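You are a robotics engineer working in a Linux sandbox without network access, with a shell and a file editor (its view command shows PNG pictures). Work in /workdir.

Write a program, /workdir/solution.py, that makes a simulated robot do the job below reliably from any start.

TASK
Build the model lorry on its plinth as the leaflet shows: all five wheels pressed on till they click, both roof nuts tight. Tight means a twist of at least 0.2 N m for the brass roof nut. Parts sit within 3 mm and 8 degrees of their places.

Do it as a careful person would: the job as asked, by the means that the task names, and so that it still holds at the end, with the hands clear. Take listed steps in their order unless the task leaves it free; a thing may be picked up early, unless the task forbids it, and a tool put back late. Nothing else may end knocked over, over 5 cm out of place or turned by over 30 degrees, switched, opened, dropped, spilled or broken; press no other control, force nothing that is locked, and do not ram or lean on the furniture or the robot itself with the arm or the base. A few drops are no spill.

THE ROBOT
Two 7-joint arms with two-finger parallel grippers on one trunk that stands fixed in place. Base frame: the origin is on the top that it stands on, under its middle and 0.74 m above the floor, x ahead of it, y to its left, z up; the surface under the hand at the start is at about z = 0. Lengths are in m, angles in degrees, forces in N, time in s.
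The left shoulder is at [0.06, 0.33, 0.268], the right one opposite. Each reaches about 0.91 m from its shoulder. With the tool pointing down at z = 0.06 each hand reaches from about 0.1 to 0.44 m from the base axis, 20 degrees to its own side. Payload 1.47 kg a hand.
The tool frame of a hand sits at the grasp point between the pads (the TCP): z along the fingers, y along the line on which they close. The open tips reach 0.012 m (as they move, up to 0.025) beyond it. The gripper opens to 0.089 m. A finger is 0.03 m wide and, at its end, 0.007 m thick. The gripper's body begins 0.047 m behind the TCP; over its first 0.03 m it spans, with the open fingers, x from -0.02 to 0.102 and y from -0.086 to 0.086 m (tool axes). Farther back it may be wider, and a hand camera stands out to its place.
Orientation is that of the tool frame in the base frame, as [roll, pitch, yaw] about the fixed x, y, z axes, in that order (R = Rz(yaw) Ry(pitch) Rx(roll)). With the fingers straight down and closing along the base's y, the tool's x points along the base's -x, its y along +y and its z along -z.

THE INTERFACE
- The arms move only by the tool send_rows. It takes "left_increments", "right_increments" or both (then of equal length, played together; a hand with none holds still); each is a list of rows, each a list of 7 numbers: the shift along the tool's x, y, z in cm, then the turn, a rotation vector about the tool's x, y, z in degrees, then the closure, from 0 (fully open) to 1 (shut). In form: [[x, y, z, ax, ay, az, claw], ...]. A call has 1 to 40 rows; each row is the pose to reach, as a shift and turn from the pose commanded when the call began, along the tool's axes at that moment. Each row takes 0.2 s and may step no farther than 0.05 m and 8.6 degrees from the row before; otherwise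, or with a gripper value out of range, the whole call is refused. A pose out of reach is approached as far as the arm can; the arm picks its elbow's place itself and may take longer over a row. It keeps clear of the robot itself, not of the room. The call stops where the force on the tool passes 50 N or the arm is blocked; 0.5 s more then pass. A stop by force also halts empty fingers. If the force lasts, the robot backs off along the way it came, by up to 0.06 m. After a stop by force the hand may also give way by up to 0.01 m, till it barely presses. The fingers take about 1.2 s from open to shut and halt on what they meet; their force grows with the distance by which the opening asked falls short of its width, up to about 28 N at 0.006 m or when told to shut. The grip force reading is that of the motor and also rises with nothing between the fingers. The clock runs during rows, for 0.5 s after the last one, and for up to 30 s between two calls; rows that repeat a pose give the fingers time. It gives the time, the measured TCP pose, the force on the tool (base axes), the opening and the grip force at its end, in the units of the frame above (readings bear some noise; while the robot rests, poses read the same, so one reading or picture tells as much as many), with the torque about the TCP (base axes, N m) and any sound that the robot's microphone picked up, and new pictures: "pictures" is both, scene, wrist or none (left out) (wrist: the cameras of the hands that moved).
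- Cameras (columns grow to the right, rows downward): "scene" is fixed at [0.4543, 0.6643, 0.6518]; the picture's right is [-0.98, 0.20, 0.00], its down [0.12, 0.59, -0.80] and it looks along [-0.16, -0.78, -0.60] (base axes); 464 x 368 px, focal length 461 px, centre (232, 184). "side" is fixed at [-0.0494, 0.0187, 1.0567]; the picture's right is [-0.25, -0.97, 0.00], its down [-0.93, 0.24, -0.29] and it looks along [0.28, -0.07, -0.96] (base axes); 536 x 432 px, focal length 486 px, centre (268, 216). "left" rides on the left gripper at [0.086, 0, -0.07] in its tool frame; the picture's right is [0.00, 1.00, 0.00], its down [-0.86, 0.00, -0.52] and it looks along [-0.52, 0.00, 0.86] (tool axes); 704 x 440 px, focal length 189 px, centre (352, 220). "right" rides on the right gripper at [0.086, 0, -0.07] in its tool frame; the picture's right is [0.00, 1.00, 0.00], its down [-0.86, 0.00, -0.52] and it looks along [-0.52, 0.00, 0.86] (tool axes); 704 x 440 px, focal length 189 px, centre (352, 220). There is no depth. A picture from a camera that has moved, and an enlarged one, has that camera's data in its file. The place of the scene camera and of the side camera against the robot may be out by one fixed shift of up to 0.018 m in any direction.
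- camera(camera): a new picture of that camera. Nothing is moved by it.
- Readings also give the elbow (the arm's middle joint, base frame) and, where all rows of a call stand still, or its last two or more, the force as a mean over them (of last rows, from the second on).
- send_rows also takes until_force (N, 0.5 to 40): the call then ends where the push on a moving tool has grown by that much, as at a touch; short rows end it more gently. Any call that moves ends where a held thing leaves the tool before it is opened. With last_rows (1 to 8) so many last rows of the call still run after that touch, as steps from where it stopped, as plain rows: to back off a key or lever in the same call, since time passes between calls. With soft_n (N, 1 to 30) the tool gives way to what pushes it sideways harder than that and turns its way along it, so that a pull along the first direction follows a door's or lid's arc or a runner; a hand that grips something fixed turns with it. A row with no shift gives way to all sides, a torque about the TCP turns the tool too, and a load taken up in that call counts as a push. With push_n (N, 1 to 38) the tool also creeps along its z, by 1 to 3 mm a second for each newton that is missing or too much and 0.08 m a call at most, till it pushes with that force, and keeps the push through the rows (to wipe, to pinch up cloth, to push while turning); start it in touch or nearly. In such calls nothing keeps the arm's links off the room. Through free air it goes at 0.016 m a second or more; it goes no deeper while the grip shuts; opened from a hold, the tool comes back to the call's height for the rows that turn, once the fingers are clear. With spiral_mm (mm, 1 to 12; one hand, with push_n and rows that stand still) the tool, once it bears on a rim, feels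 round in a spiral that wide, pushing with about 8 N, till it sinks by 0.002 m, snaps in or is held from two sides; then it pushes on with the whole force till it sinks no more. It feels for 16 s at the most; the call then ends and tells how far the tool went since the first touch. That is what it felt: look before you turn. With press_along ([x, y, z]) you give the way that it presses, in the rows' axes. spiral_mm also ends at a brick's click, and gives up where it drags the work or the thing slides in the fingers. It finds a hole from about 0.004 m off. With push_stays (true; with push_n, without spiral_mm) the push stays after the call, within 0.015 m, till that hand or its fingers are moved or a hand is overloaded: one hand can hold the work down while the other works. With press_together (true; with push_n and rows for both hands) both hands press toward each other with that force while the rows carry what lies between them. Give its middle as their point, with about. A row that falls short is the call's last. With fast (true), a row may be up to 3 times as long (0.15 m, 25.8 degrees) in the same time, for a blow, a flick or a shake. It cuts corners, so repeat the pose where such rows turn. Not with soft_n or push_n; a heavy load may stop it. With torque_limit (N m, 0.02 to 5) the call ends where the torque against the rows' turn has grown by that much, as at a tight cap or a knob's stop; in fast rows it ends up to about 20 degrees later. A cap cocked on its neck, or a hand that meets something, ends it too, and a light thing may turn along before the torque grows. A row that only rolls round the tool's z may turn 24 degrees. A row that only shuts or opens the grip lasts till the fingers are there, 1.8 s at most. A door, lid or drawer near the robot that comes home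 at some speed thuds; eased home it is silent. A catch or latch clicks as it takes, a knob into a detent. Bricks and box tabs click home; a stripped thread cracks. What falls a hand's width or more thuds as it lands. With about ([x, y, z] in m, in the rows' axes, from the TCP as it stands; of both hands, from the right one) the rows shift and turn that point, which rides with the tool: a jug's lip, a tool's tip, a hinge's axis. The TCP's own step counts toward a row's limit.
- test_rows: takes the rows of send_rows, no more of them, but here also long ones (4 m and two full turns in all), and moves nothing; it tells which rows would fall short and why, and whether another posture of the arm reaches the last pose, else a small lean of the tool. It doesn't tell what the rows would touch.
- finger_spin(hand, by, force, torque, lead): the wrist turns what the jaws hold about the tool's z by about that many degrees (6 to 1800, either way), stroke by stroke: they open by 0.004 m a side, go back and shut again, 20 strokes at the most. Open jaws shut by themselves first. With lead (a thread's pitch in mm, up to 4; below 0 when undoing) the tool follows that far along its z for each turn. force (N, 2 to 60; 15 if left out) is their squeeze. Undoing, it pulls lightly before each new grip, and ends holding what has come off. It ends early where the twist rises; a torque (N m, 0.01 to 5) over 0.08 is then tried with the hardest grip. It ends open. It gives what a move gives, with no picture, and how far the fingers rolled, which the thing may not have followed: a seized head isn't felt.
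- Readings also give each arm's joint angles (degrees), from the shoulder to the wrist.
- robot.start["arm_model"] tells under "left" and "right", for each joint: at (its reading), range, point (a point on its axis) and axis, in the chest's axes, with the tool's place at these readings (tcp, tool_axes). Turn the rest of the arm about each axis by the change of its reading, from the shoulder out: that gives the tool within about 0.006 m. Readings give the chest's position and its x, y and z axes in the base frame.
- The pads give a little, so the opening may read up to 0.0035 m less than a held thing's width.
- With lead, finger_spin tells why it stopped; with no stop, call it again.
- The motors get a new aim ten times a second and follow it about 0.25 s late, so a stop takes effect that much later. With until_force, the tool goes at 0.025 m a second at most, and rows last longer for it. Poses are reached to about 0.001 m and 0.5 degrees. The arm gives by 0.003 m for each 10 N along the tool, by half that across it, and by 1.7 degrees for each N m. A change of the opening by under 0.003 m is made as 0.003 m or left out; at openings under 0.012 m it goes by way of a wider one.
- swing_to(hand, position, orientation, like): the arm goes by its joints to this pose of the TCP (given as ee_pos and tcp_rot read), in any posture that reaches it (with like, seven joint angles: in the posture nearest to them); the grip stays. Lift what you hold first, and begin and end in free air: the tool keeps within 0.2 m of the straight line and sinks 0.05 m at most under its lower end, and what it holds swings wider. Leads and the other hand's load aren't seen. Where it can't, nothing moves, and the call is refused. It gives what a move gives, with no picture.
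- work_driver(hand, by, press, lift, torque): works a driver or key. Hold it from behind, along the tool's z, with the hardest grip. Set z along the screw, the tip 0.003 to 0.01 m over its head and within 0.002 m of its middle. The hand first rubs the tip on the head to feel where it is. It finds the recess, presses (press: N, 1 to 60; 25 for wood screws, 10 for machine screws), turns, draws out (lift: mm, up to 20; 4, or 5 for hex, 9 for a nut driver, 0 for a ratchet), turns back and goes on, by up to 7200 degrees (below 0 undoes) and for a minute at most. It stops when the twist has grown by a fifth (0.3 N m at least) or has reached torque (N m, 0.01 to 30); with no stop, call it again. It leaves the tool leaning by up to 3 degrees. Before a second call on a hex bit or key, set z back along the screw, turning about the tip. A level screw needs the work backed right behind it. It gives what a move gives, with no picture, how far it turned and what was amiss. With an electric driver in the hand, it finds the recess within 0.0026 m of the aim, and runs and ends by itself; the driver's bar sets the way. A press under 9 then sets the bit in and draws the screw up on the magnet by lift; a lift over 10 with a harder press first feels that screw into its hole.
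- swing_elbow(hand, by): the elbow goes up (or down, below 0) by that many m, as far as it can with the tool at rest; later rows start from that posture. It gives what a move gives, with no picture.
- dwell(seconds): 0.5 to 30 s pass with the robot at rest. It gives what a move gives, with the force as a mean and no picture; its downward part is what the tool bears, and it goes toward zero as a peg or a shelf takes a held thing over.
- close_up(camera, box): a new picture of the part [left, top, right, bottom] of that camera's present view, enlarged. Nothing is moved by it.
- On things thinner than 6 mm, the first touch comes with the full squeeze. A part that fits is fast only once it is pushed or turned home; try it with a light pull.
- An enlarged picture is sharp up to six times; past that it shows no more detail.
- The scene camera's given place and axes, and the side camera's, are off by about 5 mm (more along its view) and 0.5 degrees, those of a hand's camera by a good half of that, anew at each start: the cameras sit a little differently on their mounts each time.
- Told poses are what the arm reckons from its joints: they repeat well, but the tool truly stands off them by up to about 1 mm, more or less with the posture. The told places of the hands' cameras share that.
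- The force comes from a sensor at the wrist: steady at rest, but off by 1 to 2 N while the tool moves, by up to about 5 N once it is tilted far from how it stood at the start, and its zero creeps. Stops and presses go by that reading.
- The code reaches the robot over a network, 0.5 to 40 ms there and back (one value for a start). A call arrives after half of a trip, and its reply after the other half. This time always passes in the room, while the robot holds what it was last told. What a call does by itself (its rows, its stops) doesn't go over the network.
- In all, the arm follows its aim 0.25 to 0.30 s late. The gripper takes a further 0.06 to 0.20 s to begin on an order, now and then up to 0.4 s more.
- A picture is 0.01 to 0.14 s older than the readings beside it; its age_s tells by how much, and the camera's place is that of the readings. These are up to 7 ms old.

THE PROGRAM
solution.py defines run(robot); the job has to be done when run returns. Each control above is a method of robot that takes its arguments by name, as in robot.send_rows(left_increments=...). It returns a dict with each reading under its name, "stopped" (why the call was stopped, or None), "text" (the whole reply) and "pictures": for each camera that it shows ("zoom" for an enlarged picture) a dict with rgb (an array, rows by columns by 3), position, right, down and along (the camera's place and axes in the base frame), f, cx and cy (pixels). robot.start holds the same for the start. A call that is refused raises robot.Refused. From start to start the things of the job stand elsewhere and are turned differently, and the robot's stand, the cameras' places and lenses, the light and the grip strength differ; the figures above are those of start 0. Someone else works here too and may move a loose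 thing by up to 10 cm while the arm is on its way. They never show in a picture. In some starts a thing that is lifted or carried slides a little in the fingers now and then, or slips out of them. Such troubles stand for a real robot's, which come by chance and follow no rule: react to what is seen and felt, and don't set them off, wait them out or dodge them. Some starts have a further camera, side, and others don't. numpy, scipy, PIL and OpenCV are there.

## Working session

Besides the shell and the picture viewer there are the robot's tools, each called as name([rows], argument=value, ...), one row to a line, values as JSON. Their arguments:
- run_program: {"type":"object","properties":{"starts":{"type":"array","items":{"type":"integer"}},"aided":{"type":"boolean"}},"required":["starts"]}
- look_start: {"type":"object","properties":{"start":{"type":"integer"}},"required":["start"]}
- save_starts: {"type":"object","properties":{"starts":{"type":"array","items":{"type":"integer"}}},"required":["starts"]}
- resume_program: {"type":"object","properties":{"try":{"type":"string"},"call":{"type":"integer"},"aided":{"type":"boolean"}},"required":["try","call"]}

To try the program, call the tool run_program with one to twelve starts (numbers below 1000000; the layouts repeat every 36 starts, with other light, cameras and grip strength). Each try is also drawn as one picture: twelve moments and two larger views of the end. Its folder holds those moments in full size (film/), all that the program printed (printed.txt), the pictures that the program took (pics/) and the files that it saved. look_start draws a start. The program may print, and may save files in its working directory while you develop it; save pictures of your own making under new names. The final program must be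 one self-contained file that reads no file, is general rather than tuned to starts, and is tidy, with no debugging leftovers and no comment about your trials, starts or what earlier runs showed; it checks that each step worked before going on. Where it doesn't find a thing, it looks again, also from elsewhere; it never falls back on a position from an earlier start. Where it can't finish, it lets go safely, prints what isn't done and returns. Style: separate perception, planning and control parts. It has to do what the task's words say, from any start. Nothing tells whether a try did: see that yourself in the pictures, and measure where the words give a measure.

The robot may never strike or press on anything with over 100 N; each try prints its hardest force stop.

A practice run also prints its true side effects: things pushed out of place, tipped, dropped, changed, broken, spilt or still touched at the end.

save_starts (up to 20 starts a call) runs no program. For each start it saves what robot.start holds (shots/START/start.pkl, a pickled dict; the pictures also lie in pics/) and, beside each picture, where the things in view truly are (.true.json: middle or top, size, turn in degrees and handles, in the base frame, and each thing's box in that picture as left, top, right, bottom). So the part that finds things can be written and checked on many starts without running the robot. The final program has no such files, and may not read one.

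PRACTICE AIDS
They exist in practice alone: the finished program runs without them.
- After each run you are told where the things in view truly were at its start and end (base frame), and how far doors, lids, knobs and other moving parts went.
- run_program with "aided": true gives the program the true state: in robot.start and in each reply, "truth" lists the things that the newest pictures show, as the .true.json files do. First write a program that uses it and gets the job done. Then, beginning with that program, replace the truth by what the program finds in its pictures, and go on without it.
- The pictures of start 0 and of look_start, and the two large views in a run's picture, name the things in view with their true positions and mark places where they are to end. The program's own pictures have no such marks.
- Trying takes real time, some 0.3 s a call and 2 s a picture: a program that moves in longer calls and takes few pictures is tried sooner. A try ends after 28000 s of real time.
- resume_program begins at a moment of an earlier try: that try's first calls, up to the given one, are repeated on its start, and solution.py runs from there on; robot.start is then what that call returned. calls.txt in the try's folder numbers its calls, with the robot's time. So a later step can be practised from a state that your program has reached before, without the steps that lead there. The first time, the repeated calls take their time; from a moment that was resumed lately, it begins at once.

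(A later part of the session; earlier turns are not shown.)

View /workdir/v/ends048.png

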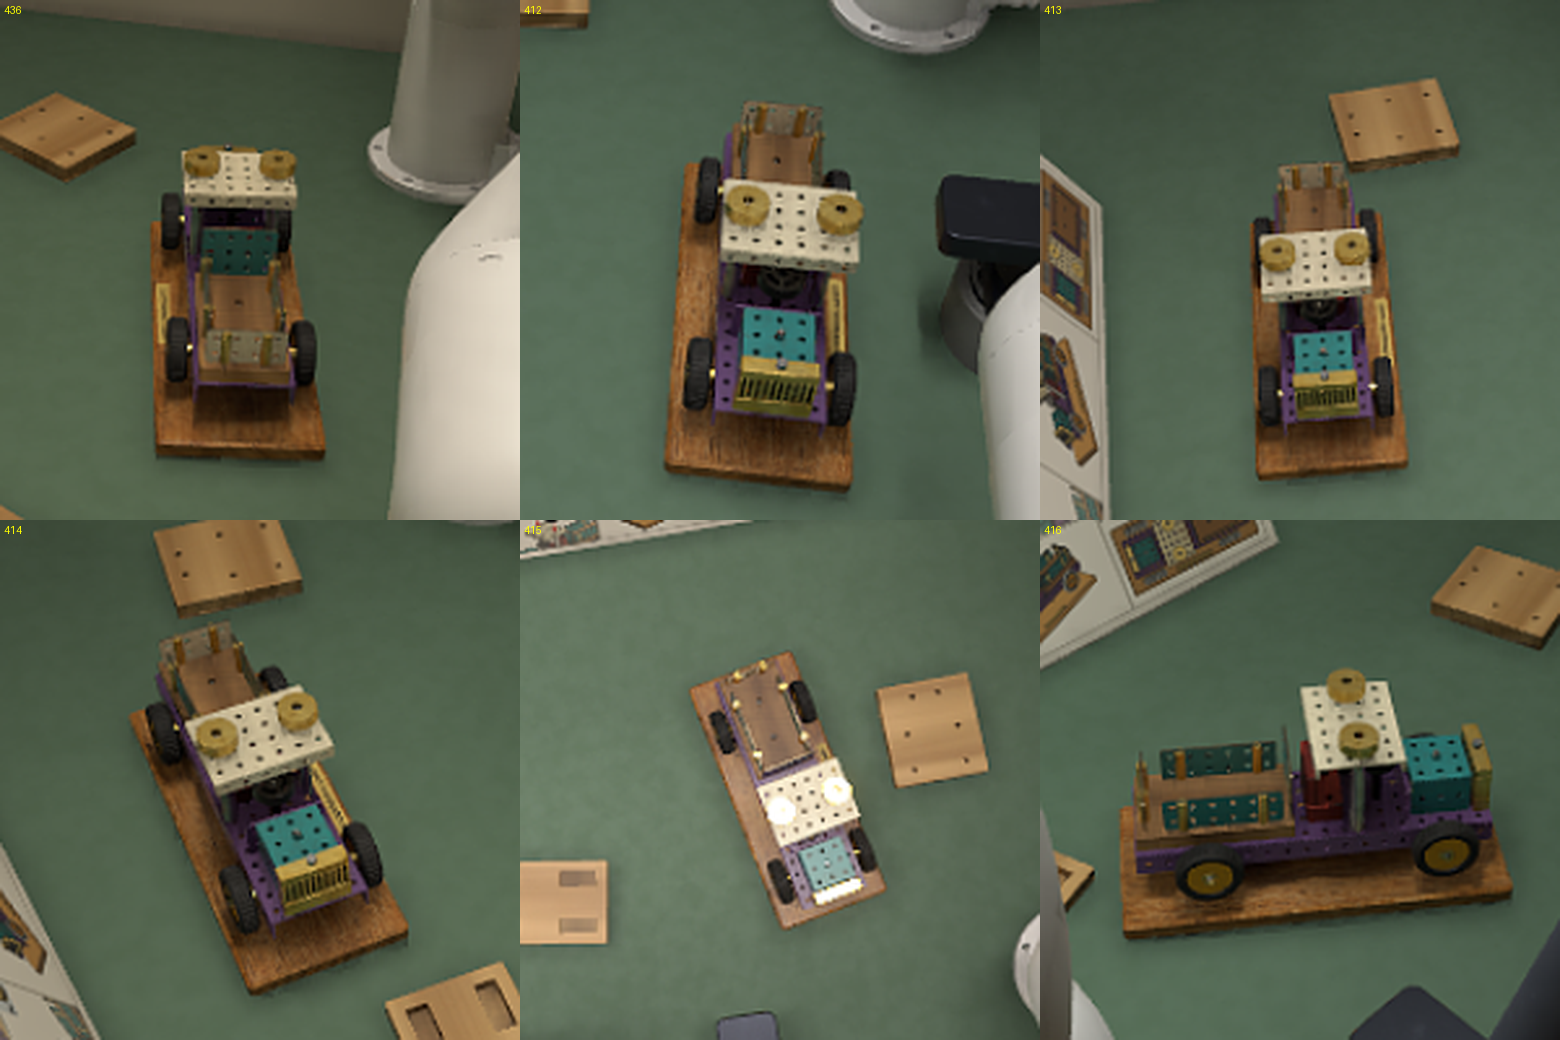

